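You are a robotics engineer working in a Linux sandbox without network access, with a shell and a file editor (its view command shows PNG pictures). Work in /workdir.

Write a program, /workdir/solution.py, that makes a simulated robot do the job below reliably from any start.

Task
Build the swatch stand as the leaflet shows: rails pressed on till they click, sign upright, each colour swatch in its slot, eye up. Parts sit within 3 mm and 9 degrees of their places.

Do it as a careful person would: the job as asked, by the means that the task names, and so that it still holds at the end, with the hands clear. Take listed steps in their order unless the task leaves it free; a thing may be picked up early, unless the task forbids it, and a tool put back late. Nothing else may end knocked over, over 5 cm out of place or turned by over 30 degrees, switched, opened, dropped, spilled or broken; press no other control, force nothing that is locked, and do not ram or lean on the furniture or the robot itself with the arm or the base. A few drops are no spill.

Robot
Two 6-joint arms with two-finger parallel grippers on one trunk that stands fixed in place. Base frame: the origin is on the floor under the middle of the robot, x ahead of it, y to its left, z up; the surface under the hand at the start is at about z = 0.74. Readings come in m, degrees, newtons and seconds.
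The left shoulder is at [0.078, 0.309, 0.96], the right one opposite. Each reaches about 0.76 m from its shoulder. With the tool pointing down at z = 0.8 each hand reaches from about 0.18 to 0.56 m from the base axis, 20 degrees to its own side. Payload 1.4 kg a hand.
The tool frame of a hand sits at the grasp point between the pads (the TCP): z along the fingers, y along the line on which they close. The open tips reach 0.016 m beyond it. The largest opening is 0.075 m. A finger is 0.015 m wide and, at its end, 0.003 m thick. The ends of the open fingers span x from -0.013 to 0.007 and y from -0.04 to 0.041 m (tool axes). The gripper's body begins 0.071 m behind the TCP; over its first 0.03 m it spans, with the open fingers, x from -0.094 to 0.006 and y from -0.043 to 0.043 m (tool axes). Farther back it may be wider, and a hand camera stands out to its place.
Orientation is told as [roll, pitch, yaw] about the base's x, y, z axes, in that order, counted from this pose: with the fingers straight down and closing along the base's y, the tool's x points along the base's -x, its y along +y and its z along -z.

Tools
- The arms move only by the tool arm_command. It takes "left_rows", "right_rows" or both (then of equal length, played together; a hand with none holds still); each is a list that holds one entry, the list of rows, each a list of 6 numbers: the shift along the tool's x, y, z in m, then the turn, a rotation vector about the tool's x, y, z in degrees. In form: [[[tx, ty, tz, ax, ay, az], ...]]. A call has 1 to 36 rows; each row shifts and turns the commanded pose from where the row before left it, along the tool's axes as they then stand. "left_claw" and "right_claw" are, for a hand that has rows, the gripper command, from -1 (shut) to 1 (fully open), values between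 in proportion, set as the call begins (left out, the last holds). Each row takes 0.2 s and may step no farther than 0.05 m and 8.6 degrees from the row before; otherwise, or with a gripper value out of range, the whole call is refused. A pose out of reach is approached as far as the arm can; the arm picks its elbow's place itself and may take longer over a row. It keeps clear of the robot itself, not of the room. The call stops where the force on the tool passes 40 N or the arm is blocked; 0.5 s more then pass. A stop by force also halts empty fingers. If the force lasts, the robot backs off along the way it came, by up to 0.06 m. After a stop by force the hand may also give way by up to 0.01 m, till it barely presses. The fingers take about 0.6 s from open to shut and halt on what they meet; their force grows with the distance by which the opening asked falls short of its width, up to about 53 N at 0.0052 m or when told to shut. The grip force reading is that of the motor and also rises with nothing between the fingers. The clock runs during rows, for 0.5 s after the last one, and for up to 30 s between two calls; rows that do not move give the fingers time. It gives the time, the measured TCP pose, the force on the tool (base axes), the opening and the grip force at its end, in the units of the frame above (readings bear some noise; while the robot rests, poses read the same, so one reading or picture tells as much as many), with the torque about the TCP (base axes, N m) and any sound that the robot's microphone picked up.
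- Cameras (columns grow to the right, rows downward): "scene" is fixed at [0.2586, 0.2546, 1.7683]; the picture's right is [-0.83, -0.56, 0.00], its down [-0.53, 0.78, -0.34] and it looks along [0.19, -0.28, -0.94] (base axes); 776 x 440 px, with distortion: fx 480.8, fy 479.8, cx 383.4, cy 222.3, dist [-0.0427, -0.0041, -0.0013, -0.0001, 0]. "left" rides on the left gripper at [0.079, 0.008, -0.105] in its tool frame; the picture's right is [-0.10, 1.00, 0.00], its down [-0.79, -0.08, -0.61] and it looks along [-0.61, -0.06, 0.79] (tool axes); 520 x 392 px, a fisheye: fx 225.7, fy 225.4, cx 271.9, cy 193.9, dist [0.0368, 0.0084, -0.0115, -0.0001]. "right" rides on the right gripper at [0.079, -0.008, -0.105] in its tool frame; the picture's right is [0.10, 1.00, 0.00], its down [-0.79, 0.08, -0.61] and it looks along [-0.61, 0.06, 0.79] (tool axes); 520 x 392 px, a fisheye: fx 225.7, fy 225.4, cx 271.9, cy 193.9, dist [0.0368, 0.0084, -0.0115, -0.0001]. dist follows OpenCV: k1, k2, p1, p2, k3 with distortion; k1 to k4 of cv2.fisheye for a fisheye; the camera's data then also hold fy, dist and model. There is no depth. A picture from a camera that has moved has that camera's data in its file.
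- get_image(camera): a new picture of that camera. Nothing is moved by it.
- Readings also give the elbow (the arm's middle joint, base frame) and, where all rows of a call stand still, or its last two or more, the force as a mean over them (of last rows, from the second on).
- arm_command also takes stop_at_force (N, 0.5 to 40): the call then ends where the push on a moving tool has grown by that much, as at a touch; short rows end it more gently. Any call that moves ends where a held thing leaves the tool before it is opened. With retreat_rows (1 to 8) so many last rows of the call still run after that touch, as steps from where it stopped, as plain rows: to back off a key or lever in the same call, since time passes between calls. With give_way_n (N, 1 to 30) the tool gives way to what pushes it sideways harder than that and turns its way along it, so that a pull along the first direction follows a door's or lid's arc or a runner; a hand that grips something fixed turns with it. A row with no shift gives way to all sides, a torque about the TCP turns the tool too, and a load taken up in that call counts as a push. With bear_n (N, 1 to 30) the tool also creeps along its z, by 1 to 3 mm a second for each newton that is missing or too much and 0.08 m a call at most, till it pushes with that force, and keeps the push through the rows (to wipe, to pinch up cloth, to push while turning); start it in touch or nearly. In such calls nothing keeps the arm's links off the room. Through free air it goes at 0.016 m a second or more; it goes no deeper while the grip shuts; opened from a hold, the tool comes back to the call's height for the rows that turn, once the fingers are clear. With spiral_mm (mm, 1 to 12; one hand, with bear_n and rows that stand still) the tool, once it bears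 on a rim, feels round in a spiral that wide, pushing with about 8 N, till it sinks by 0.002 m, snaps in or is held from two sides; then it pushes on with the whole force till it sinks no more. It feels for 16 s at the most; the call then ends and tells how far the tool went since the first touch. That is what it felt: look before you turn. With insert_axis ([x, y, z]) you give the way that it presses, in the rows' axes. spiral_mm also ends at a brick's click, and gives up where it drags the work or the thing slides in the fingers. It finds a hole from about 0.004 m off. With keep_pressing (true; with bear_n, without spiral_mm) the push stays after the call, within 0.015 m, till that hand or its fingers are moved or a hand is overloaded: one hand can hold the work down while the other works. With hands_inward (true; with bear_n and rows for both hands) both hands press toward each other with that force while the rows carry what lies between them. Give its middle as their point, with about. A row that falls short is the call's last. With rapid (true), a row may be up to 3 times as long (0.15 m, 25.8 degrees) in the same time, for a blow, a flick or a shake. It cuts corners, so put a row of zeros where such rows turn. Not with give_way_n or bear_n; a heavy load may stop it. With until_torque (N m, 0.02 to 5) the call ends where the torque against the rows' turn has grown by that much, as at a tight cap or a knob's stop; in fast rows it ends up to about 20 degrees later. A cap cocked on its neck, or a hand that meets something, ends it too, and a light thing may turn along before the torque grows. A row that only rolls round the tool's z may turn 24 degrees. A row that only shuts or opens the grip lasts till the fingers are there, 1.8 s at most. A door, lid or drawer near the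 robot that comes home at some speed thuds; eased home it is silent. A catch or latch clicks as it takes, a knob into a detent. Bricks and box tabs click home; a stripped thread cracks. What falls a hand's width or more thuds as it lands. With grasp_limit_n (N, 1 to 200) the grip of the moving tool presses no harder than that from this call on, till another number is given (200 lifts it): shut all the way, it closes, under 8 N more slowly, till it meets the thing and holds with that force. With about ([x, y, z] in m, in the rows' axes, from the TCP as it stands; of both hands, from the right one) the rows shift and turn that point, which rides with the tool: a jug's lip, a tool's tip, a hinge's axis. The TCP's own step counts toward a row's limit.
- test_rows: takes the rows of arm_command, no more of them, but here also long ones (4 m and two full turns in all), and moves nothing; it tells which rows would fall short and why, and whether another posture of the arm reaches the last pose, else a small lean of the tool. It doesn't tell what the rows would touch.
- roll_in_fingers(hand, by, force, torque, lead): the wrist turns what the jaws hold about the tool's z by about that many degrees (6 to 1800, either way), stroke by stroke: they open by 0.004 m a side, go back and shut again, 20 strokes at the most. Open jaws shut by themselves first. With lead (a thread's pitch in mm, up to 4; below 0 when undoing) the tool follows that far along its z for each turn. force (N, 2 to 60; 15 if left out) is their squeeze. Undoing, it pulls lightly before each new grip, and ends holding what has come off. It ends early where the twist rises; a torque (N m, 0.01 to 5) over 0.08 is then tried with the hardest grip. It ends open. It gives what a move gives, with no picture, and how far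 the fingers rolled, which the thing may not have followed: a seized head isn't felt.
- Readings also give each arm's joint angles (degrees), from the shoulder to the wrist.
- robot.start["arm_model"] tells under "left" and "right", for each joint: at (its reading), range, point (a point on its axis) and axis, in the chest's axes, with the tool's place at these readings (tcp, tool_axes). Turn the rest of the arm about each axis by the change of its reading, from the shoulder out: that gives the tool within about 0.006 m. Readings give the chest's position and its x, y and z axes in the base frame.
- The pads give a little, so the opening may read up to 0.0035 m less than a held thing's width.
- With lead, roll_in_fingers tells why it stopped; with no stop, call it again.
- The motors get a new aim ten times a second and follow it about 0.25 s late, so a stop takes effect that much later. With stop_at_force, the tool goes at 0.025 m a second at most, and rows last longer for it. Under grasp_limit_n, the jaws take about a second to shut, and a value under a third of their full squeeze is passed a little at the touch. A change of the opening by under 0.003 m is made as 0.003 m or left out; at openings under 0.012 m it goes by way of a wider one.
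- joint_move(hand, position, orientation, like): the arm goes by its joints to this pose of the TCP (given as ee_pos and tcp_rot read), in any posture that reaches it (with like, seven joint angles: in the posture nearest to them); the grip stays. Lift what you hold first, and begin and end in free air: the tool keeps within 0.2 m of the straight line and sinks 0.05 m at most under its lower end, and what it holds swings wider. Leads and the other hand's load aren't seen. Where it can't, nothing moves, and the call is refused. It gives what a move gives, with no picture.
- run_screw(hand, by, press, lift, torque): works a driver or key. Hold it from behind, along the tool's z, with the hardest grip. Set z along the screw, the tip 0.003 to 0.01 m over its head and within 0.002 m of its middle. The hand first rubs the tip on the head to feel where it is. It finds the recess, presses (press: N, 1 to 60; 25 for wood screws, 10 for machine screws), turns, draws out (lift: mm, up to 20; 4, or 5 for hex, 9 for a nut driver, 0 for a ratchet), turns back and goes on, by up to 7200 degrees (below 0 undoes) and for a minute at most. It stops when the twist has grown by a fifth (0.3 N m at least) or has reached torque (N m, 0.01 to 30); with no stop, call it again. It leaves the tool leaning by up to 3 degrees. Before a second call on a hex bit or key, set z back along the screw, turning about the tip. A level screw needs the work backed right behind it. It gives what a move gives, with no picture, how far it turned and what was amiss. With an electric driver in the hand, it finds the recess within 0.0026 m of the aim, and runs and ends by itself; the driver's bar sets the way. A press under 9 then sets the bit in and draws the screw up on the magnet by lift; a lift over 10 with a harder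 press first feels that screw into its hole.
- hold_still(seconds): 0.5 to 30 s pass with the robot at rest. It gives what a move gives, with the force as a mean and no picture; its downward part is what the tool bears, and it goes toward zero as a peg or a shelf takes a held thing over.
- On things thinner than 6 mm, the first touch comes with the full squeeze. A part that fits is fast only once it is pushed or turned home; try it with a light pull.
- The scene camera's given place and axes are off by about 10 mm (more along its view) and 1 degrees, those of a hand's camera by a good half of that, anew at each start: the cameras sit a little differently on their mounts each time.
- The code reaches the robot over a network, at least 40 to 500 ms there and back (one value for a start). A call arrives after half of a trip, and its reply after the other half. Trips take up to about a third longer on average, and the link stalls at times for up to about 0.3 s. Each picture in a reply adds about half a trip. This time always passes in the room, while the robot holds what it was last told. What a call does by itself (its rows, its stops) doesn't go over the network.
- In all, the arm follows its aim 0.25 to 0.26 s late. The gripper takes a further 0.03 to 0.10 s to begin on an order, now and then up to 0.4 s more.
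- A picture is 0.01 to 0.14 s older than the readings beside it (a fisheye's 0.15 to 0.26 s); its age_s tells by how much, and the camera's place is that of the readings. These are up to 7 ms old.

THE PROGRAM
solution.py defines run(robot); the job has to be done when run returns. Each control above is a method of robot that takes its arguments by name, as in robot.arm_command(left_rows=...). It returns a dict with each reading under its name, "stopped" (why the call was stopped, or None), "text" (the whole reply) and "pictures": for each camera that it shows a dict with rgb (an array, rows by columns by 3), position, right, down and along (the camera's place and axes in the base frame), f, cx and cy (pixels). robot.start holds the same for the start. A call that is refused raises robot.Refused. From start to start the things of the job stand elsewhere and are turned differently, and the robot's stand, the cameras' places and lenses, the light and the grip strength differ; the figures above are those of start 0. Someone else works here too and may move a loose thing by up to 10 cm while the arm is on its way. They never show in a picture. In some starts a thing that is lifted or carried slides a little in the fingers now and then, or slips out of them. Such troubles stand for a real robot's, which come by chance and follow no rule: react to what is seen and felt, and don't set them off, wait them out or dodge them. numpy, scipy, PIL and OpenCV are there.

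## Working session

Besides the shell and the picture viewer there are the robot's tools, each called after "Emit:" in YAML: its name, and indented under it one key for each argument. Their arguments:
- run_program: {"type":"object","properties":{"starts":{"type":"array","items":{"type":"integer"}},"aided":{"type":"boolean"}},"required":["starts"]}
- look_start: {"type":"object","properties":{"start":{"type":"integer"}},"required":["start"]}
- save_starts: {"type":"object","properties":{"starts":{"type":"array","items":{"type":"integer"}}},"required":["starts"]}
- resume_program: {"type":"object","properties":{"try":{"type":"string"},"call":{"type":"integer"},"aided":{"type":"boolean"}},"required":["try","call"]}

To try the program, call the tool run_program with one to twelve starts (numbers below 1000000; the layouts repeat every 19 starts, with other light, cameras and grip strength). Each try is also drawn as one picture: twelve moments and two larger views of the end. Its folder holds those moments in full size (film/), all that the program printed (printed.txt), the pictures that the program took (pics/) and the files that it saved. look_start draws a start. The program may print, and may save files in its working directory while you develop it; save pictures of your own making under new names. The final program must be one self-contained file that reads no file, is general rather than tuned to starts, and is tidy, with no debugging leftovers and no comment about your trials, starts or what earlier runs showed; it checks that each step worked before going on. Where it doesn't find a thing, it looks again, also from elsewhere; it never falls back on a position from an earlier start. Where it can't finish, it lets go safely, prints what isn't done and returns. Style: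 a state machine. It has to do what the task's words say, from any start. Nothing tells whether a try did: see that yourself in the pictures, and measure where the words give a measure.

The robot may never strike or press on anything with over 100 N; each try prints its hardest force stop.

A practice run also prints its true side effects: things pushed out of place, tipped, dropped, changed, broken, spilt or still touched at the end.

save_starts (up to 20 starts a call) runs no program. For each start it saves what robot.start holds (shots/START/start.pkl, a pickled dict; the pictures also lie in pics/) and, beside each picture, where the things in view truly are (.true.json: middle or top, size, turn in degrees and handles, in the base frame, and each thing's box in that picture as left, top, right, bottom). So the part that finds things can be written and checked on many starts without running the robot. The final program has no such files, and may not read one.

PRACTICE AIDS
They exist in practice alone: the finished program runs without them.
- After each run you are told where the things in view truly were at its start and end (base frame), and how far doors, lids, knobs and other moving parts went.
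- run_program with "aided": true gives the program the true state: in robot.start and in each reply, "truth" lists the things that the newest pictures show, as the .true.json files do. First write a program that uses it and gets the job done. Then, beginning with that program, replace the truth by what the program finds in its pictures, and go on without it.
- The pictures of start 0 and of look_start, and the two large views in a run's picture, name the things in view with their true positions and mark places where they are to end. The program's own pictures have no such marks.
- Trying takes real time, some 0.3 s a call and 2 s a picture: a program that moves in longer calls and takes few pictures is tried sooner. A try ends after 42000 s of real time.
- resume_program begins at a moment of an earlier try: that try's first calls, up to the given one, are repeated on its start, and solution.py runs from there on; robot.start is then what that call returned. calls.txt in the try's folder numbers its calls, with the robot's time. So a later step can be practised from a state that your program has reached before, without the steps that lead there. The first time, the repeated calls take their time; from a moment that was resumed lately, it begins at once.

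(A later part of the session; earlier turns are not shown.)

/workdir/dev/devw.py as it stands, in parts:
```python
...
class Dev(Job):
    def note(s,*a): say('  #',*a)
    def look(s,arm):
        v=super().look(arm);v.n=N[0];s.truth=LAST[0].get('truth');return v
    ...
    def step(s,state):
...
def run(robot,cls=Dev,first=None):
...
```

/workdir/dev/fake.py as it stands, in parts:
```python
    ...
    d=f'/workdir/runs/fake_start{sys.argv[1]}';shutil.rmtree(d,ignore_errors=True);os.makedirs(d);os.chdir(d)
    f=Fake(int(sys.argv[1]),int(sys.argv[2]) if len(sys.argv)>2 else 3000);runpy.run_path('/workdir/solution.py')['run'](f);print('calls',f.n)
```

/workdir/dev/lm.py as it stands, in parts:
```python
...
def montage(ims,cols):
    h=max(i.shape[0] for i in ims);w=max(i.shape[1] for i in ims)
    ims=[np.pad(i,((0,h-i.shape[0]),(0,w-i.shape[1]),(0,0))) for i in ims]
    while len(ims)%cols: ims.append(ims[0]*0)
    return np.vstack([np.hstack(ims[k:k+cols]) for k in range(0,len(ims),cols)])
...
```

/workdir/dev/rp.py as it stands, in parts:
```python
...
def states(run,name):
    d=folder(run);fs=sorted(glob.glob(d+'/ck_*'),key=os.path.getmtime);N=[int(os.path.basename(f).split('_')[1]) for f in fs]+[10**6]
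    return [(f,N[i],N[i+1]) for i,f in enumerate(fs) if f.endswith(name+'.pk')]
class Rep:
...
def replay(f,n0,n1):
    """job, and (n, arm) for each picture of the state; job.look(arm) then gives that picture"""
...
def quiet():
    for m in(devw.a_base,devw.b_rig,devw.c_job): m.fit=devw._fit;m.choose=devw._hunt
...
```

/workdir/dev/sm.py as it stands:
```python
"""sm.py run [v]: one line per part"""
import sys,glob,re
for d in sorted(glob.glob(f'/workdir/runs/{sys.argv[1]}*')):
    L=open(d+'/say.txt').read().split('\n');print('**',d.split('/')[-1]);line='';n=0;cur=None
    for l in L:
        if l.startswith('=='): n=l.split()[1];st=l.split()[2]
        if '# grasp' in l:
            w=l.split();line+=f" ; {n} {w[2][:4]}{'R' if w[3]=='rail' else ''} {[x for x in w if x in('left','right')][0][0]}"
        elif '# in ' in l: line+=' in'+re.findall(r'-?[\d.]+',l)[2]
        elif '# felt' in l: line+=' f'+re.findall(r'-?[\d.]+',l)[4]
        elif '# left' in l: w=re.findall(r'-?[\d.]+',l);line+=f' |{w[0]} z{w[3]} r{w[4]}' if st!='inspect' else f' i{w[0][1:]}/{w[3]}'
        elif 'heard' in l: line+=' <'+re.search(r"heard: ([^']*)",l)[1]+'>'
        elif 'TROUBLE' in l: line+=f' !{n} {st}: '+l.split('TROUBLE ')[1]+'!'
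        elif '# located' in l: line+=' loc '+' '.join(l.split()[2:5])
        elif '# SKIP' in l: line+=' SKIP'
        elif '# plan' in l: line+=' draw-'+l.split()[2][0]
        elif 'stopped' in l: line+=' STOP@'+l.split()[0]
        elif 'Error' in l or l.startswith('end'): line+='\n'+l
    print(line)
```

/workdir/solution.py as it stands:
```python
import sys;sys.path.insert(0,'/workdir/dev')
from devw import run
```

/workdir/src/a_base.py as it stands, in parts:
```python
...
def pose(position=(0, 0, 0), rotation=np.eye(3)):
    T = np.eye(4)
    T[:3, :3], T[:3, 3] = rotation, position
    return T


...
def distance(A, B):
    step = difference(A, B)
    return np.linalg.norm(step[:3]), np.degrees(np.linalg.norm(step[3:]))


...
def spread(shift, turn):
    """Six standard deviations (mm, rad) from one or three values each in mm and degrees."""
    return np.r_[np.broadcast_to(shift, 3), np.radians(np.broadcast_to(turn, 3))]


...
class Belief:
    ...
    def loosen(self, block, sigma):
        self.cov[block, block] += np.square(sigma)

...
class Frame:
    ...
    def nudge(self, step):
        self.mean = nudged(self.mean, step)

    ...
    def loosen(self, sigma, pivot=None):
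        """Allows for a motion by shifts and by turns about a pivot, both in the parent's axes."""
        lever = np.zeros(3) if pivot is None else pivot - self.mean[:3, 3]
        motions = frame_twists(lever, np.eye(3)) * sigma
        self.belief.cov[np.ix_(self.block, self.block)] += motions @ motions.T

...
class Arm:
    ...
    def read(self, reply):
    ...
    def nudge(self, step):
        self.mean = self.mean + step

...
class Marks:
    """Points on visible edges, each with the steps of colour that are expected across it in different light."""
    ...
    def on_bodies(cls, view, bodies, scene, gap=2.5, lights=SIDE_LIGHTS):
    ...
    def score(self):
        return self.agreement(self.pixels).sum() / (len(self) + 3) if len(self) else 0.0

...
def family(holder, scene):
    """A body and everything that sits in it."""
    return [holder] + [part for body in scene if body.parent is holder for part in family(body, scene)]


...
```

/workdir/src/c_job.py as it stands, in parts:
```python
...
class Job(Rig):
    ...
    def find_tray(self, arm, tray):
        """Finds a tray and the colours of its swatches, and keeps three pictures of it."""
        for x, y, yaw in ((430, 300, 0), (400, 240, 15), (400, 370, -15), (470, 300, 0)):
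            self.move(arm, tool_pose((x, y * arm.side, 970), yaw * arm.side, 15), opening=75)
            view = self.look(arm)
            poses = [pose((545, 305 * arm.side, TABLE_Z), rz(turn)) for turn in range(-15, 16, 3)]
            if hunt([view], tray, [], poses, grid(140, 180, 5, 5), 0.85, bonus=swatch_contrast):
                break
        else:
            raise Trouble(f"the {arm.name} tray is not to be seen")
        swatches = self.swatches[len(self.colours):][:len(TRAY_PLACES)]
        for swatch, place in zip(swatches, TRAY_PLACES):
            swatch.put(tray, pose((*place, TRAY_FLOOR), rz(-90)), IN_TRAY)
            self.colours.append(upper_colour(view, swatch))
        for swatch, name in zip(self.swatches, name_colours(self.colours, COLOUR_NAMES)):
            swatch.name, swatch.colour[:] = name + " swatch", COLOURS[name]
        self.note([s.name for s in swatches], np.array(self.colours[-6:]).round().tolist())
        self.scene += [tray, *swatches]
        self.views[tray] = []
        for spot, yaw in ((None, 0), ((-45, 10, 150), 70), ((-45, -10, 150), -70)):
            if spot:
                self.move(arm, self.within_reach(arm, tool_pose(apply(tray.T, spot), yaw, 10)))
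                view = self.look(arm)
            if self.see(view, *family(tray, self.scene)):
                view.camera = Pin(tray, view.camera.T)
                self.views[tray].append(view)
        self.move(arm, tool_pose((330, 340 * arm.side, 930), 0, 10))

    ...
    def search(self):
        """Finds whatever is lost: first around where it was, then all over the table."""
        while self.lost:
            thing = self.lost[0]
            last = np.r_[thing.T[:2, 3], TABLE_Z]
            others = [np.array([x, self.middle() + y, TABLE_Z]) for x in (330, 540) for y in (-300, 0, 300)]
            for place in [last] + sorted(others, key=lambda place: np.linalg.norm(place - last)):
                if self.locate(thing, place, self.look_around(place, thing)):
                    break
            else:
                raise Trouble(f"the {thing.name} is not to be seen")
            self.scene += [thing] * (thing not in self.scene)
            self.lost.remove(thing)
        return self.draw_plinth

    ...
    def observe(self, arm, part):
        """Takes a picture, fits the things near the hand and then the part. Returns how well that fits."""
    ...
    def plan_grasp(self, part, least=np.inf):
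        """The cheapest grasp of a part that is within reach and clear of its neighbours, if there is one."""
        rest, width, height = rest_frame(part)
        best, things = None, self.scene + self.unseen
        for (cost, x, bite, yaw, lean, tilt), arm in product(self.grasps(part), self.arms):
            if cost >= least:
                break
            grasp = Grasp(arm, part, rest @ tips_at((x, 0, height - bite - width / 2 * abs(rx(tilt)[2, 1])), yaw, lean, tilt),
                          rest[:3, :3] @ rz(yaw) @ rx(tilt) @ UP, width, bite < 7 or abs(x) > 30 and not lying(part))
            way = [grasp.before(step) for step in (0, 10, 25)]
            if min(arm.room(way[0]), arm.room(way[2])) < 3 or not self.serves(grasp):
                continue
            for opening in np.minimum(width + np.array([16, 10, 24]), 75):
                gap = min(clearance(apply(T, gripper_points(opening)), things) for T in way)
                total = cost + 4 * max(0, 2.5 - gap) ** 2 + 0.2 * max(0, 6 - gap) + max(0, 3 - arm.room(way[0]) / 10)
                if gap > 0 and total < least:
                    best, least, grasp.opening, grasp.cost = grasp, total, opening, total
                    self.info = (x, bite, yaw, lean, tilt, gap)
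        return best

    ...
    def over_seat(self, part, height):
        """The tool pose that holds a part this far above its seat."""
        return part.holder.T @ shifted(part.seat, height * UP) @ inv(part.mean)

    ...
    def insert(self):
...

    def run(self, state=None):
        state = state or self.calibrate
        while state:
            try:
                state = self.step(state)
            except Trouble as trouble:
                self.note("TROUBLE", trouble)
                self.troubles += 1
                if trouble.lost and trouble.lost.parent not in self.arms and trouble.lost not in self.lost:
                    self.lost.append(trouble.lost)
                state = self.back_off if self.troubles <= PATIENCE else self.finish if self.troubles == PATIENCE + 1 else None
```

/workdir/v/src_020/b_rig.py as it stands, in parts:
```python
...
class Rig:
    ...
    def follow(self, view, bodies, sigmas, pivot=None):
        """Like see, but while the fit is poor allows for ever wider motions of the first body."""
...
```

```bash
cd /workdir; cat > dev/mk.py <<'E'
"""builds the self-contained program"""
import re,sys
a,b,c=[open(f'/workdir/src/{n}.py').read() for n in('a_base','b_rig','c_job')]
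b=b.split('\n',1)[1];c=c.split('\n',1)[1]
t=a.rstrip()+'\n\n'+b.rstrip()+'\n\n'+c.rstrip()+'\n'
t=re.sub(r'    def note\(self, \*words\):\n        pass\n\n','',t)
t=re.sub(r'    def step\(self, state\):\n        return state\(\)\n\n','',t)
t=''.join(l for l in t.splitlines(True) if not l.strip().startswith(('self.note(','self.info =')))
t=t.replace('self.step(state)','state()').replace('def run(self, state=None):\n        state = state or self.calibrate','def run(self):\n        state = self.calibrate')
t+='\n\ndef run(robot):\n    Job(robot).run()\n'
compile(t,'s','exec');assert 'note(' not in t
open(sys.argv[1] if len(sys.argv)>1 else '/workdir/solution.py','w').write(t);print(len(t.splitlines()),'lines')
E
cat > dev/stub.sh <<'E'
printf "import sys;sys.path.insert(0,'/workdir/dev')\nfrom devw import run\n" > /workdir/solution.py
E
python3 dev/mk.py /tmp/x.py; ls shots | wc -l; ls shots | tr '\n' ' '; cat dev/lm.py; grep -n "see \|hunt" runs/021_start105/say.txt | head -60
```

```text
1716 lines
19
0 1 10 11 12 13 14 15 16 17 18 2 3 4 5 6 7 8 9 import sys,cv2,numpy as np,pickle
# usage: lm.py out log scale cols gamma idx...  (pictures of a log, hand pictures turned by 180 degrees)
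def montage(ims,cols):
    h=max(i.shape[0] for i in ims);w=max(i.shape[1] for i in ims)
    ims=[np.pad(i,((0,h-i.shape[0]),(0,w-i.shape[1]),(0,0))) for i in ims]
    while len(ims)%cols: ims.append(ims[0]*0)
    return np.vstack([np.hstack(ims[k:k+cols]) for k in range(0,len(ims),cols)])
if __name__=='__main__':
    out,log,sc,cols,g=sys.argv[1],pickle.load(open(sys.argv[2],'rb')),float(sys.argv[3]),int(sys.argv[4]),float(sys.argv[5])
    ims=[]
    for i in sys.argv[6:]:
        im=list(log[int(i)][2]['pictures'].values())[0]['rgb'][:,:,::-1]
        if im.shape[1]==520: im=im[::-1,::-1][80:]
        im=cv2.resize(((im/255.)**g*255).astype(np.uint8),None,fx=sc,fy=sc,interpolation=cv2.INTER_CUBIC)
        cv2.putText(im,i,(5,18),0,0.6,(0,255,255),2);ims.append(im)
    cv2.imwrite(out,montage(ims,cols))
4:   see 3 left 0.56 OK 128 d [0. 0. 0.] [0. 0. 0.]
6:   see 5 left 0.55 OK 128 d [0. 0. 0.] [0. 0. 0.]
9:   see 8 right 0.72 OK 128 d [0. 0. 0.] [0. 0. 0.]
11:   see 10 right 0.67 OK 128 d [0. 0. 0.] [0. 0. 0.]
14:   hunt 12 tray 1.21 [524.1 328.7 740. ] -4.76 up [0. 0. 1.]
16:   see 12 tray+ 0.76 OK 688 d [ 0.1  0.3 -0.1] [-0.2 -0.1 -0.1]
18:   see 14 tray+ 0.67 OK 504 d [-5.7  0.3  0.9] [-0.2  0.6  0.1]
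20:   see 16 tray+ 0.67 OK 410 d [ 1.2  0.5 -0.3] [-0.1 -0.2 -0.1]
23:   hunt 19 tray 1.19 [ 516. -255.  740.] 0.1 up [-0. -0.  1.]
25:   see 19 tray+ 0.77 OK 683 d [ 0.1  0.3 -0.1] [-0.2 -0.1 -0.1]
27:   see 21 tray+ 0.72 OK 533 d [-2.3  1.2 -1.6] [ 0.3  0.2 -0.2]
29:   see 23 tray+ 0.65 OK 588 d [ 0.4  0.  -0.5] [-0.1 -0.1 -0.1]
33:   hunt 24 low rail 0.79 [557.  357.4 744.2] -89.39 up [-0.  0.  1.]
34:   hunt 24 low rail 0.45 [547.3 333.  755.3] -92.13 up [ 1. -0. -0.]
35:   hunt 24 low rail 0.45 [563.7 322.8 755.3] -93.46 up [-1.   0.1  0. ]
36:   hunt 24 low rail 0.48 [ 552.7 -241.5  747.5] -87.76 up [-0.  0.  1.]
37:   hunt 24 middle rail 0.51 [545.6 377.3 742.1] -82.3 up [0. 0. 1.]
38:   hunt 24 middle rail 0.45 [605.6 357.8 754.5] -89.35 up [1. 0. 0.]
39:   hunt 24 middle rail 0.82 [ 548.6 -278.5  744.3] -92.63 up [-0.  0.  1.]
40:   hunt 24 middle rail 0.48 [ 535.8 -253.7  754.8] -89.49 up [1. 0. 0.]
41:   hunt 24 middle rail 0.47 [ 567.8 -253.2  754.9] -89.46 up [-1. -0. -0.]
42:   hunt 24 high rail 0.58 [607.5 356.9 754.4] -89.17 up [ 1.  0. -0.]
43:   hunt 24 high rail 0.41 [655.  361.5 754.4] -88.75 up [-1. -0.  0.]
44:   hunt 24 high rail 0.5 [ 533.1 -263.3  754.8] -90.7 up [ 1. -0. -0.]
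45:   hunt 24 high rail 0.51 [ 583.2 -288.4  754.8] -93.71 up [-1.   0.1  0. ]
49:   see 26 tray+ 0.74 OK 112 d [-0.4 -2.1 -0.4] [-0.3 -0.1 -0.1]
50:   hunt 26 plinth 0.79 [494.   63.1 740. ] 24.23 up [0. 0. 1.]
53:   see 29 tray+ 0.75 OK 190 d [-4.2  5.6 -1.5] [ 0.6 -0.  -0.3]
54:   see 29 plinth 0.88 OK 418 d [ -3.1 -24.3  -1.2] [-0.2  0.1 -2.6]
61:   see 32 plinth 0.86 OK 324 d [-1.2  2.   0.4] [ 0.7  0.3 -0.2]
63:   see 34 plinth 0.89 OK 346 d [-2.2  1.6  0.1] [0.5 0.2 0. ]
66:   see 37 plinth 0.79 OK 335 d [-1.1  1.6  0.1] [0.2 0.1 0.1]
71:   see 43 plinth 0.78 OK 352 d [-1.2  2.   0.9] [ 0.2  0.3 -1.8]
77:   see 46 plinth 0.79 OK 423 d [ 1.7 -5.3  1.7] [-0.6 -0.1 -0.6]
79:   see 48 plinth 0.76 OK 392 d [-0.7 -4.   2. ] [-0.7 -0.1  0.2]
82:   see 51 plinth 0.71 OK 382 d [ 0.  -2.1  1.5] [-0.4 -0.1  0.1]
83:   see 51 plinth 0.71 OK 383 d [ 0.  -2.1  1.5] [-0.4 -0.1  0.1]
84:   see 51 plinth 0.71 OK 383 d [ 0.  -2.1  1.5] [-0.4 -0.1  0.1]
89:   see 56 plinth 0.8 OK 451 d [1.5 1.3 3.1] [-0.5  0.  -0.6]
97:   see 59 tray+ 0.83 OK 575 d [-1.6 -0.4 -0.5] [ 0.1  0.4 -0. ]
98:   see 59 low rail 0.73 OK 279 d [-0.4  0.  -0.5] [ 0.1  0.1 -0.1]
100:   see 61 tray+ 0.88 OK 535 d [-1.2 -0.5 -0.5] [ 0.   0.3 -0. ]
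101:   see 61 low rail 0.7 OK 283 d [-0.1  0.1 -0.4] [ 0.   0.1 -0. ]
102:   see 61 low rail 0.7 OK 279 d [-0.1 -0.1 -0.3] [ 0.   0.1 -0. ]
103:   see 61 low rail 0.7 OK 278 d [-0.1 -0.1 -0.3] [ 0.   0.1 -0. ]
105:   see 63 tray+ 0.89 OK 434 d [-0.6 -0.1 -0.3] [ 0.1  0.2 -0. ]
106:   see 63 low rail 0.69 OK 283 d [-0.1  0.2 -0.4] [ 0.1  0.1 -0. ]
107:   see 63 low rail 0.69 OK 283 d [-0.   0.2 -0.4] [ 0.1  0.1 -0.1]
108:   see 63 low rail 0.69 OK 283 d [-0.   0.2 -0.4] [ 0.1  0.1 -0.1]
116:   see 69 plinth 0.77 OK 569 d [-0.2  1.4  0.6] [ 0.2  0.  -0.1]
117:   see 69 low rail 0.82 OK 160 d [ 0.4  0.6 -0.2] [ 0.9 -0.2 -0. ]
118:   see 70 plinth 0.88 OK 579 d [ 0.2 -0.9  0. ] [-0.2  0.1 -0. ]
119:   see 70 low rail 0.85 OK 236 d [-0.3  0.3  0.2] [-0.4  0.2 -0.1]
121:   see 72 plinth 0.76 OK 510 d [-0.1 -0.1  0.1] [-0.1 -0.  -0. ]
122:   see 72 low rail 0.83 OK 215 d [0.4 0.2 0.4] [ 0.2 -0.3  0.1]
123:   see 73 plinth 0.83 OK 521 d [-0.2 -0.8  0.2] [-0.2  0.   0. ]
124:   see 73 low rail 0.86 OK 236 d [-0.1  0.   0.3] [-0.1  0.2  0. ]
127:   see 75 plinth 0.82 OK 524 d [ 0.1 -0.2  0. ] [-0.1  0.1  0.1]
128:   see 75 low rail 0.88 OK 237 d [-0.  0.  0.] [-0. -0.  0.]
143:   see 83 tray+ 0.85 OK 521 d [-2.9  1.7 -2.1] [-0.   0.4  0.4]
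```

Emit:
save_starts:
  starts: [200,201,202,203,204,205,206,207,208,209,210,211,212,213,214,215,216,217,218,219]

```text
shots/200: start.pkl, pics/000_scene.true.json, pics/000_right.true.json, pics/000_left.true.json
shots/201: start.pkl, pics/000_scene.true.json, pics/000_right.true.json, pics/000_left.true.json
shots/202: start.pkl, pics/000_scene.true.json, pics/000_right.true.json, pics/000_left.true.json
shots/203: start.pkl, pics/000_scene.true.json, pics/000_right.true.json, pics/000_left.true.json
shots/204: start.pkl, pics/000_scene.true.json, pics/000_right.true.json, pics/000_left.true.json
shots/205: start.pkl, pics/000_scene.true.json, pics/000_right.true.json, pics/000_left.true.json
shots/206: start.pkl, pics/000_scene.true.json, pics/000_right.true.json, pics/000_left.true.json
shots/207: start.pkl, pics/000_scene.true.json, pics/000_right.true.json, pics/000_left.true.json
shots/208: start.pkl, pics/000_scene.true.json, pics/000_right.true.json, pics/000_left.true.json
shots/209: start.pkl, pics/000_scene.true.json, pics/000_right.true.json, pics/000_left.true.json
shots/210: start.pkl, pics/000_scene.true.json, pics/000_right.true.json, pics/000_left.true.json
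shots/211: start.pkl, pics/000_scene.true.json, pics/000_right.true.json, pics/000_left.true.json
shots/212: start.pkl, pics/000_scene.true.json, pics/000_right.true.json, pics/000_left.true.json
shots/213: start.pkl, pics/000_scene.true.json, pics/000_right.true.json, pics/000_left.true.json
shots/214: start.pkl, pics/000_scene.true.json, pics/000_right.true.json, pics/000_left.true.json
shots/215: start.pkl, pics/000_scene.true.json, pics/000_right.true.json, pics/000_left.true.json
shots/216: start.pkl, pics/000_scene.true.json, pics/000_right.true.json, pics/000_left.true.json
shots/217: start.pkl, pics/000_scene.true.json, pics/000_right.true.json, pics/000_left.true.json
shots/218: start.pkl, pics/000_scene.true.json, pics/000_right.true.json, pics/000_left.true.json
shots/219: start.pkl, pics/000_scene.true.json, pics/000_right.true.json, pics/000_left.true.json
```

```bash
cd /workdir; python3 - <<'E'
import cv2,numpy as np,sys
sys.path.insert(0,'dev');from lm import montage
ims=[]
for s in range(200,220):
    im=cv2.imread(f'shots/{s}/pics/000_scene.png')[20:400,150:700];im=cv2.resize(im,None,fx=.68,fy=.68,interpolation=cv2.INTER_AREA);cv2.putText(im,str(s),(5,16),0,.5,(0,255,255),1);ims.append(im)
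cv2.imwrite('v/a.png',montage(ims,5))
E
```

```text
(no output)
```

View /workdir/v/a.png

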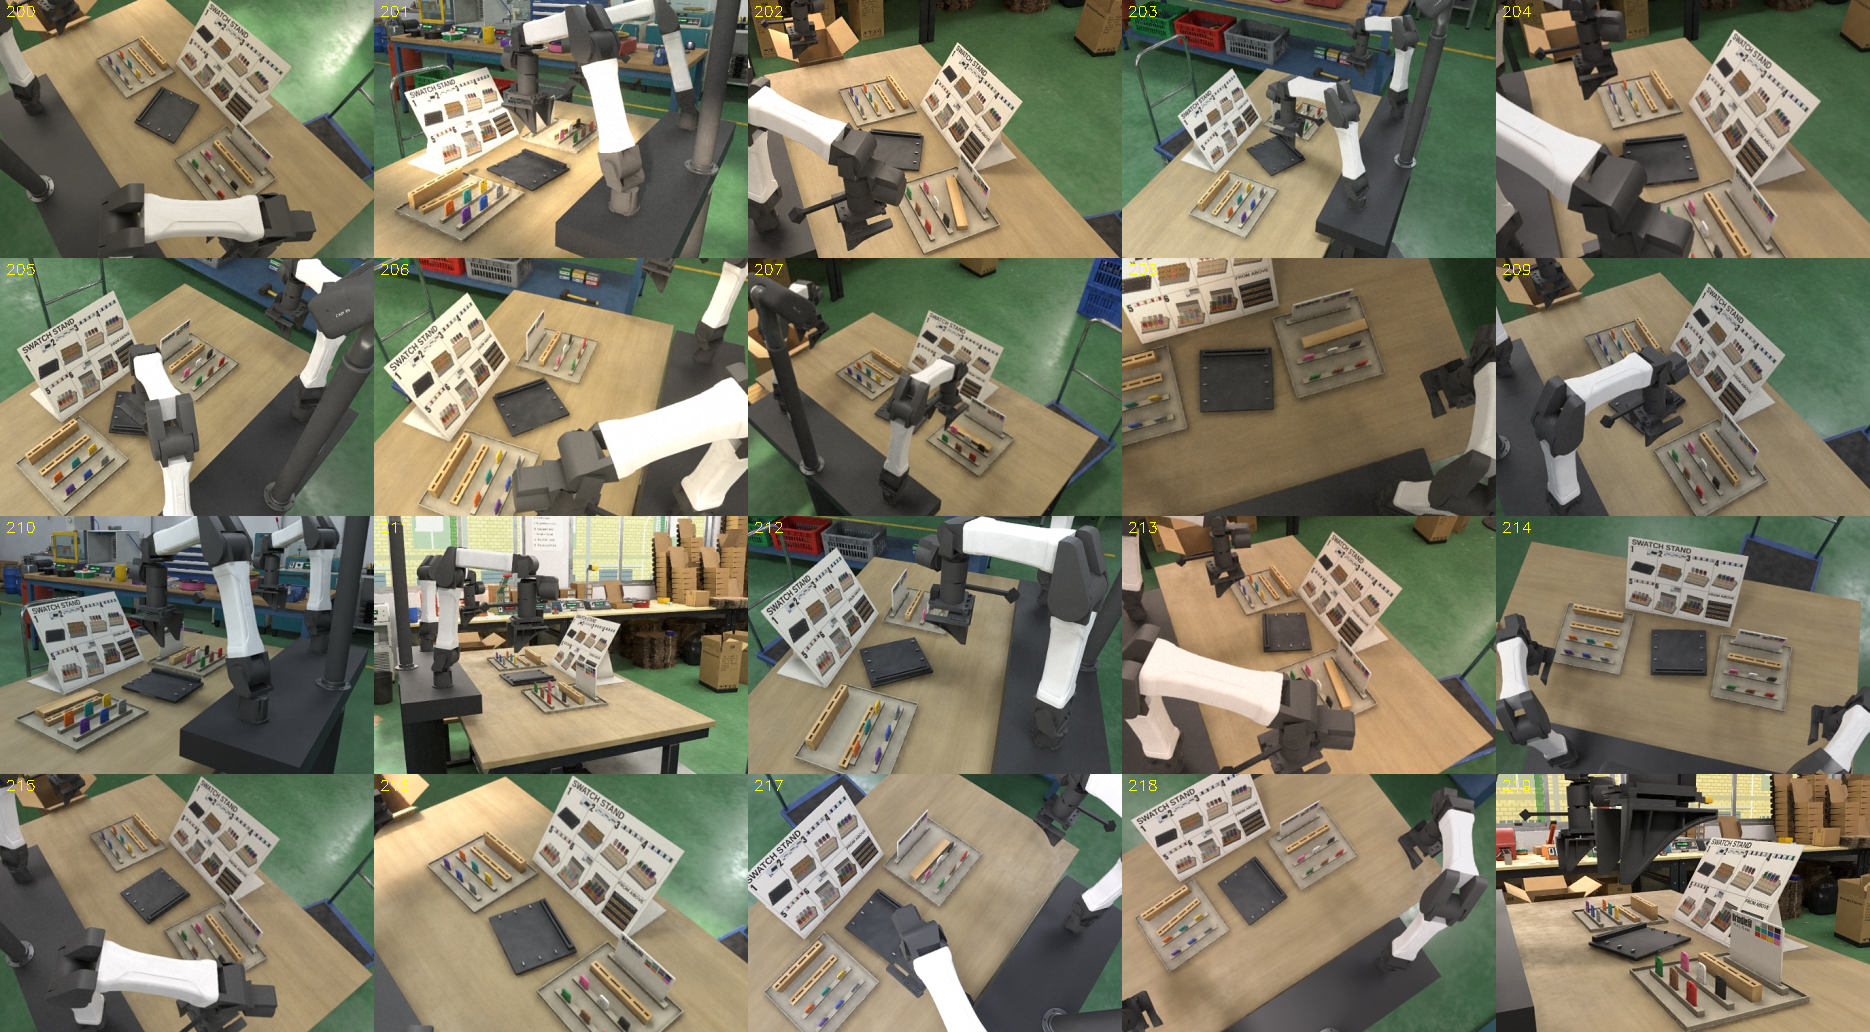

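```bash
cd /workdir; python3 dev/sm.py 021_start10[56]; python3 dev/pv.py 021_start105 1.3 3 -12 -14 -16 -19 -21 -23 021_start106 -12 -14 -16 -19 -21 -23
```

```text
** 021_start105
 draw-p draw-p ; 57 lowR l in2.1 <snap> |0.52 z1.2 r-0.2 ; 83 middR r in2.5 <snap> |0.45 z0.5 r0.1 ; 112 highR l !112 pick: the high rail is not where it was! loc high rail 0.82 ; 123 highR l in4.4 f4.4 f4.4 f3.4 f3. <snap> |0.44 z0.3 r-0.3 ; 158 whit l in0.3 |0.85 z-1.7 r-3. ; 183 grey r in0.6 |0.0 z-0. r0. !210 check: the grey swatch is not in its place! loc grey swatch 0.0 loc grey swatch 0.0 loc grey swatch 0.0 loc grey swatch 0.0 loc grey swatch 0.0 loc grey swatch 0.0 loc grey swatch 0.0 !214 search: the grey swatch is not to be seen! SKIP ; 267 brow r in4.6 f-3.8 |0.88 z-1.8 r-2. ; 294 blac r in-1.2 |0.7 z-1.5 r2.9 ; 322 gree r in-0. |0.86 z-2. r-3.7 ; 350 teal l in1.1 |0.89 z-1.4 r-1.3 ; 378 blue l in2.1 |0.89 z-1.1 r-2. ; 405 purp l in0.2 |0.87 z-0.9 r-1.7 ; 431 red r in2. |0.86 z-0.7 r-1.7 ; 458 oran l in0.6 |0.0 z0. r0. !484 check: the orange swatch is not in its place! loc orange swatch 0.0 loc orange swatch 0.0 loc orange swatch 0.0 loc orange swatch 0.0 loc orange swatch 0.0 loc orange swatch 0.0 loc orange swatch 0.0 !488 search: the orange swatch is not to be seen! SKIP ; 539 yell l in0.1 |0.0 z0. r0. !563 check: the yellow swatch is not in its place! loc yellow swatch 0.0 loc yellow swatch 0.0 loc yellow swatch 0.0 loc yellow swatch 0.0 loc yellow swatch 0.0 loc yellow swatch 0.0 loc yellow swatch 0.0 !567 search: the yellow swatch is not to be seen! SKIP ; 618 pink r in1.7 |0.0 z0. r0. !643 check: the pink swatch is not in its place! loc pink swatch 0.0 loc pink swatch 0.0 loc pink swatch 0.0 loc pink swatch 0.0 loc pink swatch 0.0 loc pink swatch 0.0 loc pink swatch 0.0 !647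 search: the pink swatch is not to be seen! SKIP draw-t ; 711 sign r !729 insert: the sign cannot be brought over its seat! in17.1 f17.6 f17.9 f17.4 f17.5 f17.5 f17.8 f17.4 f17.8 f17.6 !748 feel: the sign does not go in! in17.5 f17.7 f17.5 f17.9 f18. f17.8 f17.5 f17.9 f17.7 f17.6 !770 feel: the sign does not go in! in17.6 f18. f17.8 f17.8 f17.5 f17.4 f17.7 f17.6 f17.7 f17.3 !792 feel: the sign does not go in! in17.4 f17.6 f17.4 f17.7 f17.3 f17.3 f17.4 f17.6 f17.4 f17.2 !815 feel: the sign does not go in! in17. f17. f16.9 f16.8 f16.8 f16.9 f16.8 f16.8 f16.6 f16.6 !839 feel: the sign does not go in! in16.6 f17.3 f16.9 f17. f17.1 f16.9 f17. f17.1 f16.9 f16.7 !863 feel: the sign does not go in! in16.8 f16.5 f16.7 f16.7 f16.8 f16.5 f16.6 f15.9 f15.4 f15.2 !885 feel: the sign does not go in! in15.9 f16.4 f15.6 f15.4 f14.6 f13.8 f14.1 f14.1 f14.1 f13.7 !907 feel: the sign does not go in!
end 918 t 2389.8 cpu 170.03 plinth [341.6  14.  741. ] 176.8
** 021_start106
 draw-p ; 44 lowR l in8.8 f7.6 f3.8 f2. <snap> |0.6 z1.3 r0. !73 pick: there is no way to take the middle rail! loc middle rail 0.84 !83 pick: there is no way to take the middle rail! loc middle rail 0.84 !91 pick: there is no way to take the middle rail! loc middle rail 0.86 !99 pick: there is no way to take the middle rail! loc middle rail 0.85 !107 pick: there is no way to take the middle rail! loc middle rail 0.79 !115 pick: there is no way to take the middle rail! loc middle rail 0.77 !123 pick: there is no way to take the middle rail! loc middle rail 0.78 !131 pick: there is no way to take the middle rail! loc middle rail 0.77 !139 pick: there is no way to take the middle rail!
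end 140 t 514.7 cpu 192.61 plinth [349.5   2.3 739.8] -179.52
```

View /workdir/v/a.png

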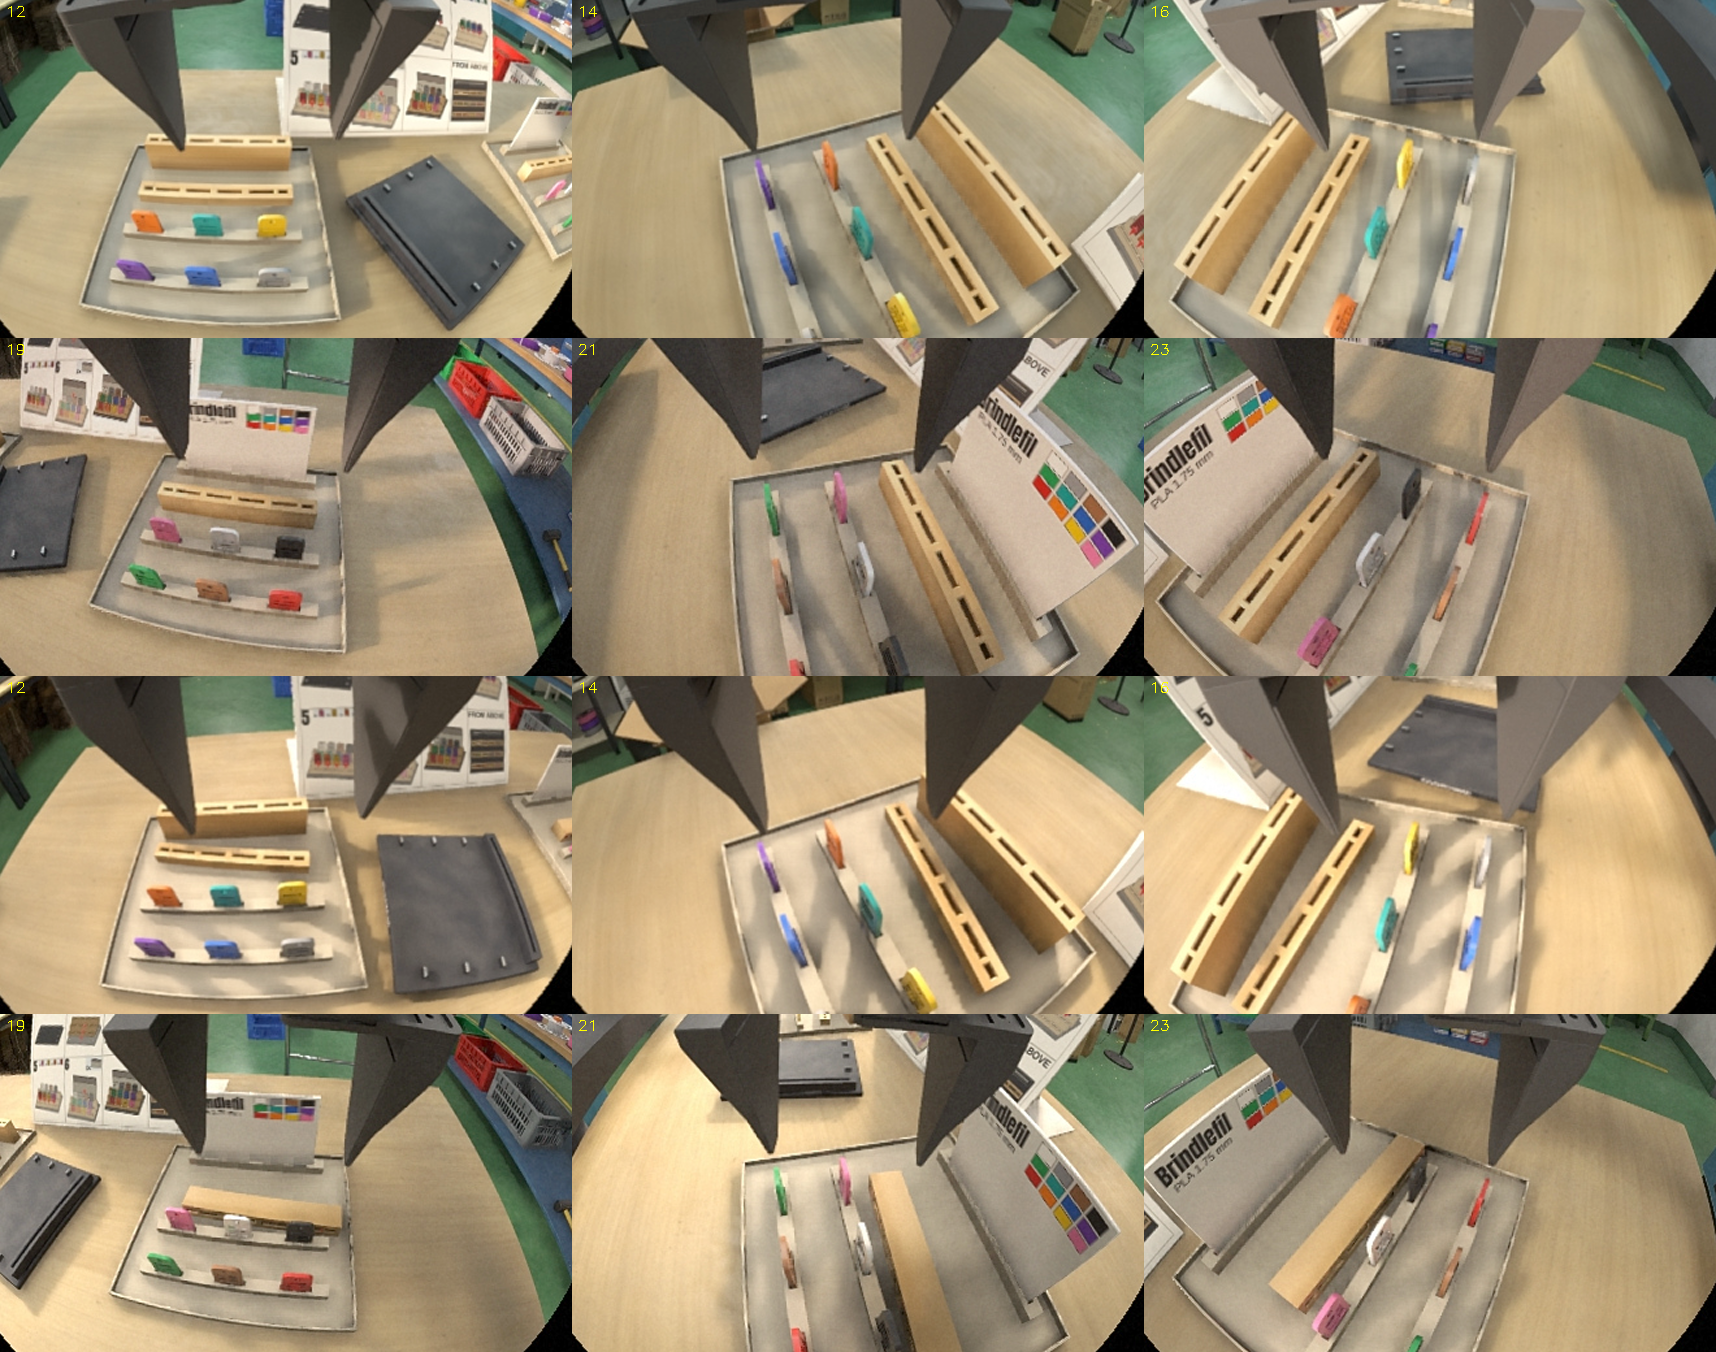

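```bash
cd /workdir; grep -n "see " runs/021_start105/say.txt | awk '$5<0.6' | awk '{print $3,$4,$5,$6}' | uniq | tr '\n' ';' | cut -c1-1500; python3 dev/pv.py 021_start105 2 2 60,40,460,260 82 111 157 210 722 725
```

```text
3 left 0.56 OK;5 left 0.55 OK;97 plinth+ 0.51 OK;97 plinth+ 0.5 OK;97 plinth+ 0.49 OK;100 plinth+ 0.52 OK;112 plinth+ 0.5 OK;112 plinth+ 0.51 OK;118 tray+ 0.44 OK;120 tray+ 0.0 FAIL;120 plinth+ 0.0 FAIL;123 tray+ 0.0 FAIL;158 plinth+ 0.51 OK;161 tray+ 0.57 OK;163 tray+ 0.59 OK;183 plinth+ 0.51 OK;199 plinth+ 0.55 OK;202 plinth+ 0.55 OK;212 plinth+ 0.49 OK;229 tray+ 0.0 FAIL;229 tray+ 0.4 FAIL;229 plinth+ 0.5 OK;231 tray+ 0.57 OK;231 tray+ 0.55 OK;231 plinth+ 0.48 OK;233 tray+ 0.54 OK;236 tray+ 0.47 OK;236 tray+ 0.31 FAIL;236 plinth+ 0.53 OK;244 tray+ 0.0 FAIL;246 tray+ 0.0 FAIL;251 tray+ 0.0 FAIL;251 plinth+ 0.0 FAIL;254 plinth+ 0.46 OK;256 tray+ 0.0 FAIL;256 plinth+ 0.58 OK;259 tray+ -0.0 FAIL;259 plinth+ 0.44 OK;261 tray+ 0.39 FAIL;261 plinth+ 0.47 OK;263 tray+ 0.0 FAIL;263 plinth+ 0.0 FAIL;266 tray+ 0.0 FAIL;266 plinth+ 0.45 OK;280 plinth+ 0.53 OK;280 plinth+ 0.54 OK;280 plinth+ 0.53 OK;283 plinth+ 0.54 OK;294 plinth+ 0.51 OK;294 plinth+ 0.52 OK;308 plinth+ 0.58 OK;311 plinth+ 0.57 OK;311 plinth+ 0.58 OK;322 plinth+ 0.53 OK;338 plinth+ 0.51 OK;341 plinth+ 0.53 OK;350 plinth+ 0.48 OK;350 plinth+ 0.49 OK;378 plinth+ 0.49 OK;405 plinth+ 0.53 OK;431 plinth+ 0.55 OK;434 tray+ 0.57 OK;444 plinth+ 0.5 OK;444 plinth+ 0.49 OK;444 plinth+ 0.5 OK;447 plinth+ 0.51 OK;458 plinth+ 0.52 OK;458 plinth+ 0.53 OK;486 plinth+ 0.55 OK;490 tray+ 0.52 OK;490 plinth+ 0.54 OK;495 tray+ 0.25 FAIL;495 tray+ 0.48 OK;495 plinth+ 0.45 OK;497 plinth+ 0.58 OK;502 tray+ 0.0 FAIL;502 tray+ 0.5 OK;502 plint
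```

View /workdir/v/a.png

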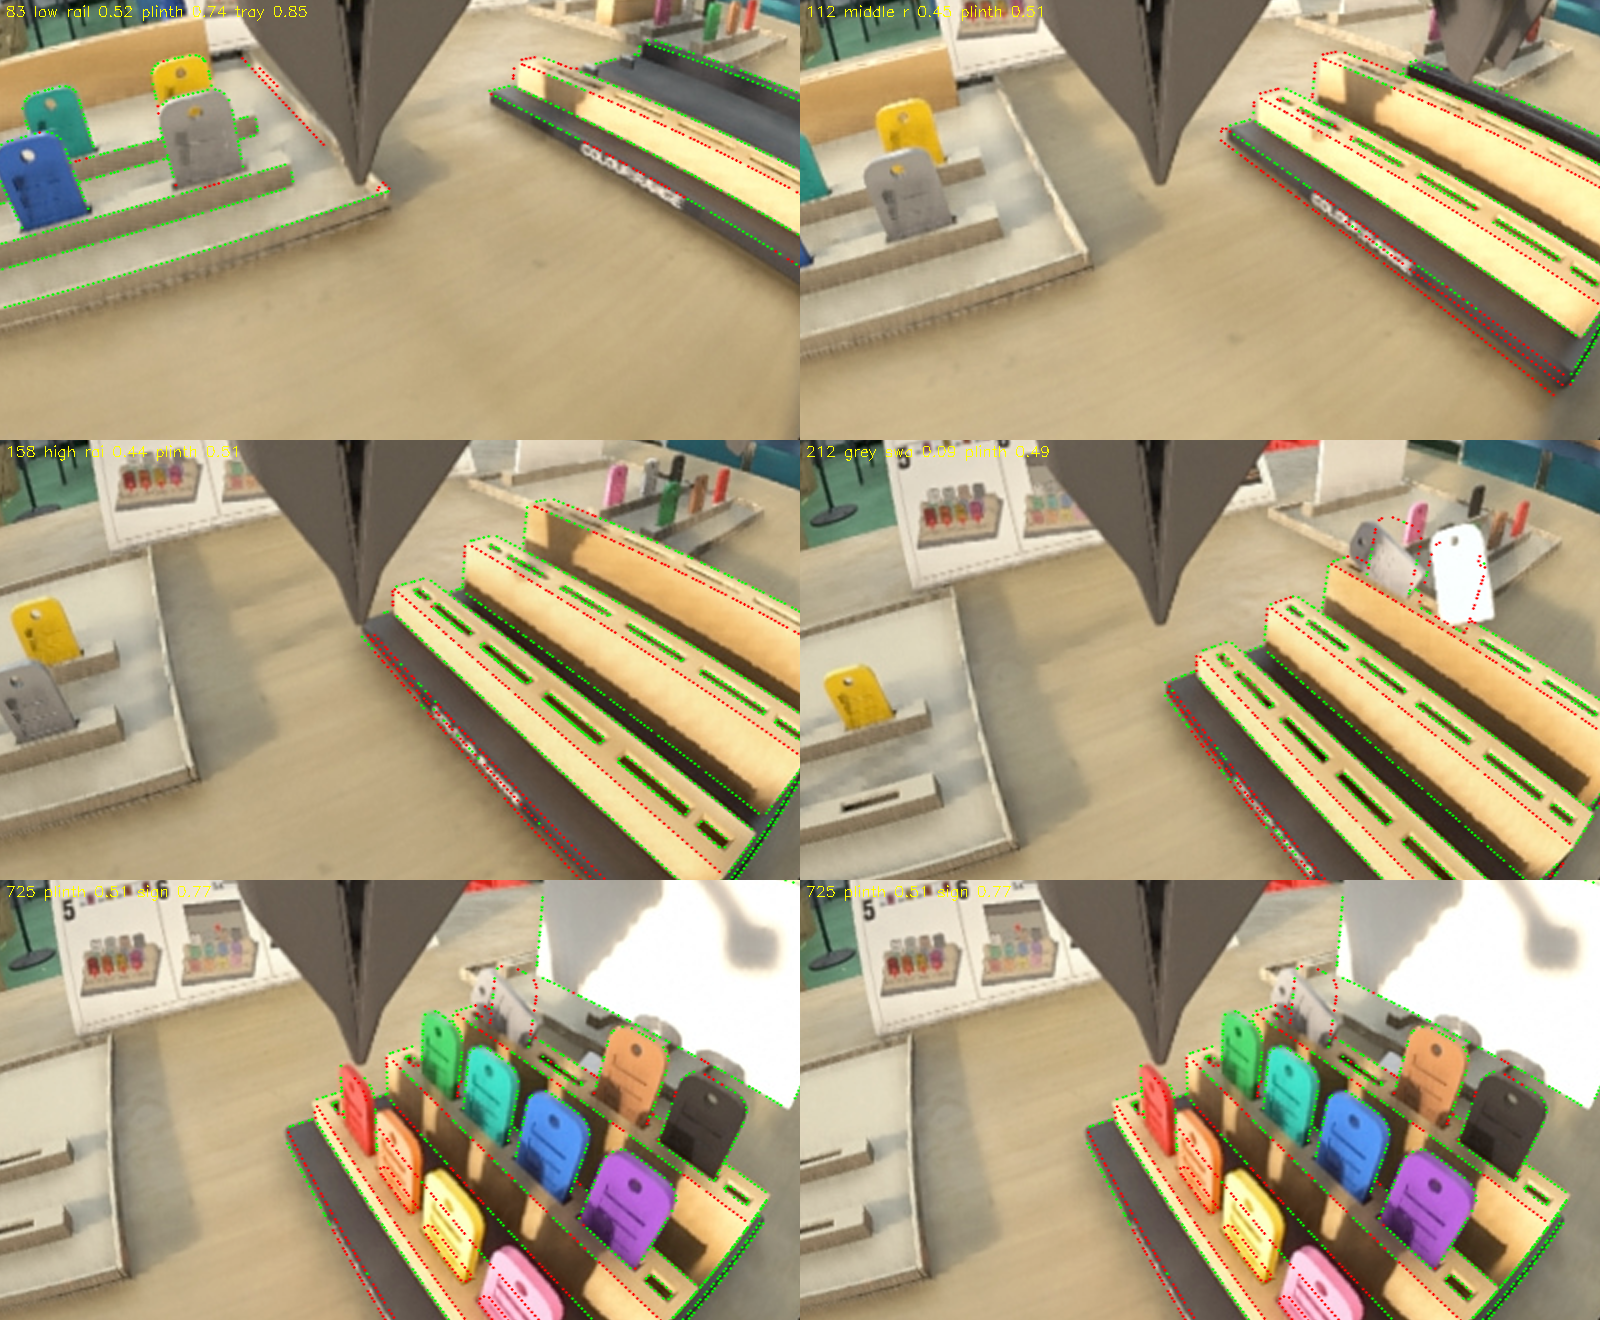

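```bash
cd /workdir; cp -r src v/src_021; ls runs | tr '\n' ' '; du -sh runs; df -h /workdir | tail -1
cat > dev/bm0.py <<'E'
"""collects cases for the fit benchmark"""
from rp import *
import copy
quiet();out=[];rng=np.random.default_rng(1)
for run,hi in [a.split(':') for a in sys.argv[2:]]:
    for name,share in(('draw_plinth',1),('pick',.3),('carry',.3),('check',.3)):
        for f,n0,n1 in states(run,name):
            if n0>int(hi) or n1==n0: continue
            s,gen=replay(f,n0,n1);part=s.plinth if name=='draw_plinth' else s.todo[0]
            if rng.random()>(1 if part.kind!='swatch' else share): continue
            s.placing=name=='carry';pick=rng.integers(3 if name!='check' else 1)
            if name=='carry' and part is not s.sign and s.over_seat(part,0)[0,0]>0: part.mean=part.mean@pose(rotation=rz(180))
            for i,(k,arm) in enumerate(gen):
                try: q=s.observe(arm,part)
                except Trouble: break
                if i==pick:
                    r=s.robot.r;rb,pl=s.robot,s.play;s.robot=None;del s.play
                    out.append((run,k,name,arm.name,part.name,q,pickle.dumps(s),r));break
    print(run,len(out),flush=True)
pickle.dump(out,open(sys.argv[1],'wb'))
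E
cd dev; export OMP_NUM_THREADS=1; (python3 bm0.py /workdir/v/bmA.pk 021_start100:9999 021_start102:9999 021_start103:9999 021_start106:80 &  python3 bm0.py /workdir/v/bmB.pk 021_start104:9999 021_start107:9999 021_start105:730 ; wait)
```

```text
002_start1 003_start0 004_start0 004_start15 005_start1 005_start12 005_start17 005_start3 005_start4 005_start8 006_start0 006_start12 006_start4 006_start7 007_start12 007_start4 007_start7 008_start12 008_start4 008_start7 009_start0 009_start1 009_start11 009_start17 009_start3 009_start4 009_start8 009_start9 010_start0 011_start0 012_start0 013_start0 014_start0 014_start17 014_start3 014_start4 015_start3 016_start3 017_start3 018_start0 018_start17 018_start3 018_start4 019_start0 019_start17 019_start3 019_start4 020_start0 020_start4 020_start6 020_start9 021_start100 021_start101 021_start102 021_start103 021_start104 021_start105 021_start106 021_start107 fake_start0 fake_start13 fake_start3 fake_start4 fake_start7 4.4G	runs
/dev/vda        252G  6.0G   76G   8% /
021_start100 26
021_start104 25
021_start102 53
021_start107 53
021_start103 80
021_start106 84
021_start105 75
```

```bash
cd /workdir; cat > dev/bm1.py <<'E'
"""fit benchmark: bm1.py file tests"""
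from rp import *
import collections,time
quiet();cases=pickle.load(open(sys.argv[1],'rb'));tests=sys.argv[2];R=collections.defaultdict(list);t0=time.time()
def load(c):
    s=pickle.loads(c[6]);s.robot=Rep();s.robot.r=c[7];s.play=lambda *a,**k:True
    for a in s.arms:
        if not hasattr(a,'sides'): a.sides=np.tile(SIDE_LIGHT,(8,1))
    arm=[a for a in s.arms if a.name==c[3]][0];part=s.plinth if c[4]=='plinth' else s.todo[0]
    root=s.plinth if c[2] in('carry','check') else part
    while root.parent: root=root.parent
    return s,arm,part,root
def outcome(q,ref,arm,root):
    d,a=distance(ref,inv(arm.camera.T)@root.T);return 'rej' if not q else 'ok' if d<5 and a<3 else 'BAD'
if __name__=='__main__':
  for i,c in enumerate(cases):
    rng=np.random.default_rng(i);s,arm,part,root=load(c);ref=inv(arm.camera.T)@root.T;hard=c[0][-1] in'56'
    fam=lambda: family(root,s.scene)
    if 'a' in tests:
        v=s.look(arm);R['score',root.kind,hard].append(Marks.on_bodies(v,fam(),s.scene).score())
        if part is not root: R['score part',part.kind+' '+c[2],hard].append(Marks.on_bodies(v,[part],s.scene).score())
    for t in tests.replace('a',''):
        s,arm,part,root=load(c)
        if t=='b': sg=spread((14,14,0),(0,0,3));d=sg*rng.normal(size=6);root.nudge(d);root.loosen(sg);q=s.see(s.look(arm),*fam())
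        else:
            way=root.T[:3,int(root.kind=='tray')]*rng.choice([-1,1]) if t=='l' else rz(rng.uniform(0,360))[:,0]
            d=np.r_[way*rng.uniform(10,60),0,0,0];root.nudge(d);q=s.follow(s.look(arm),fam(),[k*PUSHED for k in(0,1,5)])
        o=outcome(q,ref,arm,root);R[t,root.kind,''].append(o)
        if o=='BAD' and len(sys.argv)>3: print(t,i,c[:5],root.name,round(q,2),d[:2].round(),(inv(ref)@inv(arm.camera.T)@root.T)[:3,3].round())
  for k in sorted(R,key=str):
    x=R[k];print(*k,len(x),np.percentile(x,[0,10,50]) if k[0].startswith('score') else dict(collections.Counter(x)))
  print('time',round(time.time()-t0))
E
cd dev; export OMP_NUM_THREADS=1; python3 - <<'E'
import pickle
a=pickle.load(open('/workdir/v/bmA.pk','rb'))+pickle.load(open('/workdir/v/bmB.pk','rb'));pickle.dump(a,open('/workdir/v/bm.pk','wb'))
E
(python3 bm1.py ../v/bm.pk ab > /tmp/o1 & python3 bm1.py ../v/bm.pk lm >/tmp/o2; wait); cat /tmp/o1 /tmp/o2
```

```text
b plinth  118 {'ok': 114, 'rej': 3, 'BAD': 1}
b rail  20 {'ok': 17, 'rej': 2, 'BAD': 1}
b tray  21 {'ok': 20, 'BAD': 1}
score part rail carry False 16 [0.55 0.6  0.74]
score part rail carry True 4 [0.59 0.62 0.74]
score part rail check False 15 [0.81 0.84 0.87]
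score part rail check True 4 [0.44 0.44 0.48]
score part sign carry False 8 [0.75 0.83 0.9 ]
score part sign carry True 1 [0.85 0.85 0.85]
score part sign check False 5 [0.85 0.87 0.91]
score part sign pick False 5 [0.15 0.34 0.68]
score part sign pick True 1 [0.86 0.86 0.86]
score part swatch carry False 25 [0.5  0.67 0.83]
score part swatch carry True 6 [0.43 0.45 0.84]
score part swatch check False 23 [0.73 0.82 0.88]
score part swatch check True 1 [0.85 0.85 0.85]
score part swatch pick False 13 [0.56 0.64 0.74]
score part swatch pick True 2 [0.08 0.14 0.39]
score plinth False 99 [0.6  0.66 0.74]
score plinth True 19 [0.46 0.49 0.65]
score rail False 16 [0.64 0.66 0.75]
score rail True 4 [0.59 0.62 0.7 ]
score tray False 18 [0.7  0.78 0.85]
score tray True 3 [0.6  0.62 0.71]
time 45
l plinth  118 {'ok': 43, 'BAD': 58, 'rej': 17}
l rail  20 {'BAD': 12, 'ok': 8}
l tray  21 {'rej': 5, 'BAD': 13, 'ok': 3}
m plinth  118 {'ok': 60, 'rej': 36, 'BAD': 22}
m rail  20 {'rej': 7, 'ok': 9, 'BAD': 4}
m tray  21 {'ok': 11, 'BAD': 5, 'rej': 5}
time 158
```

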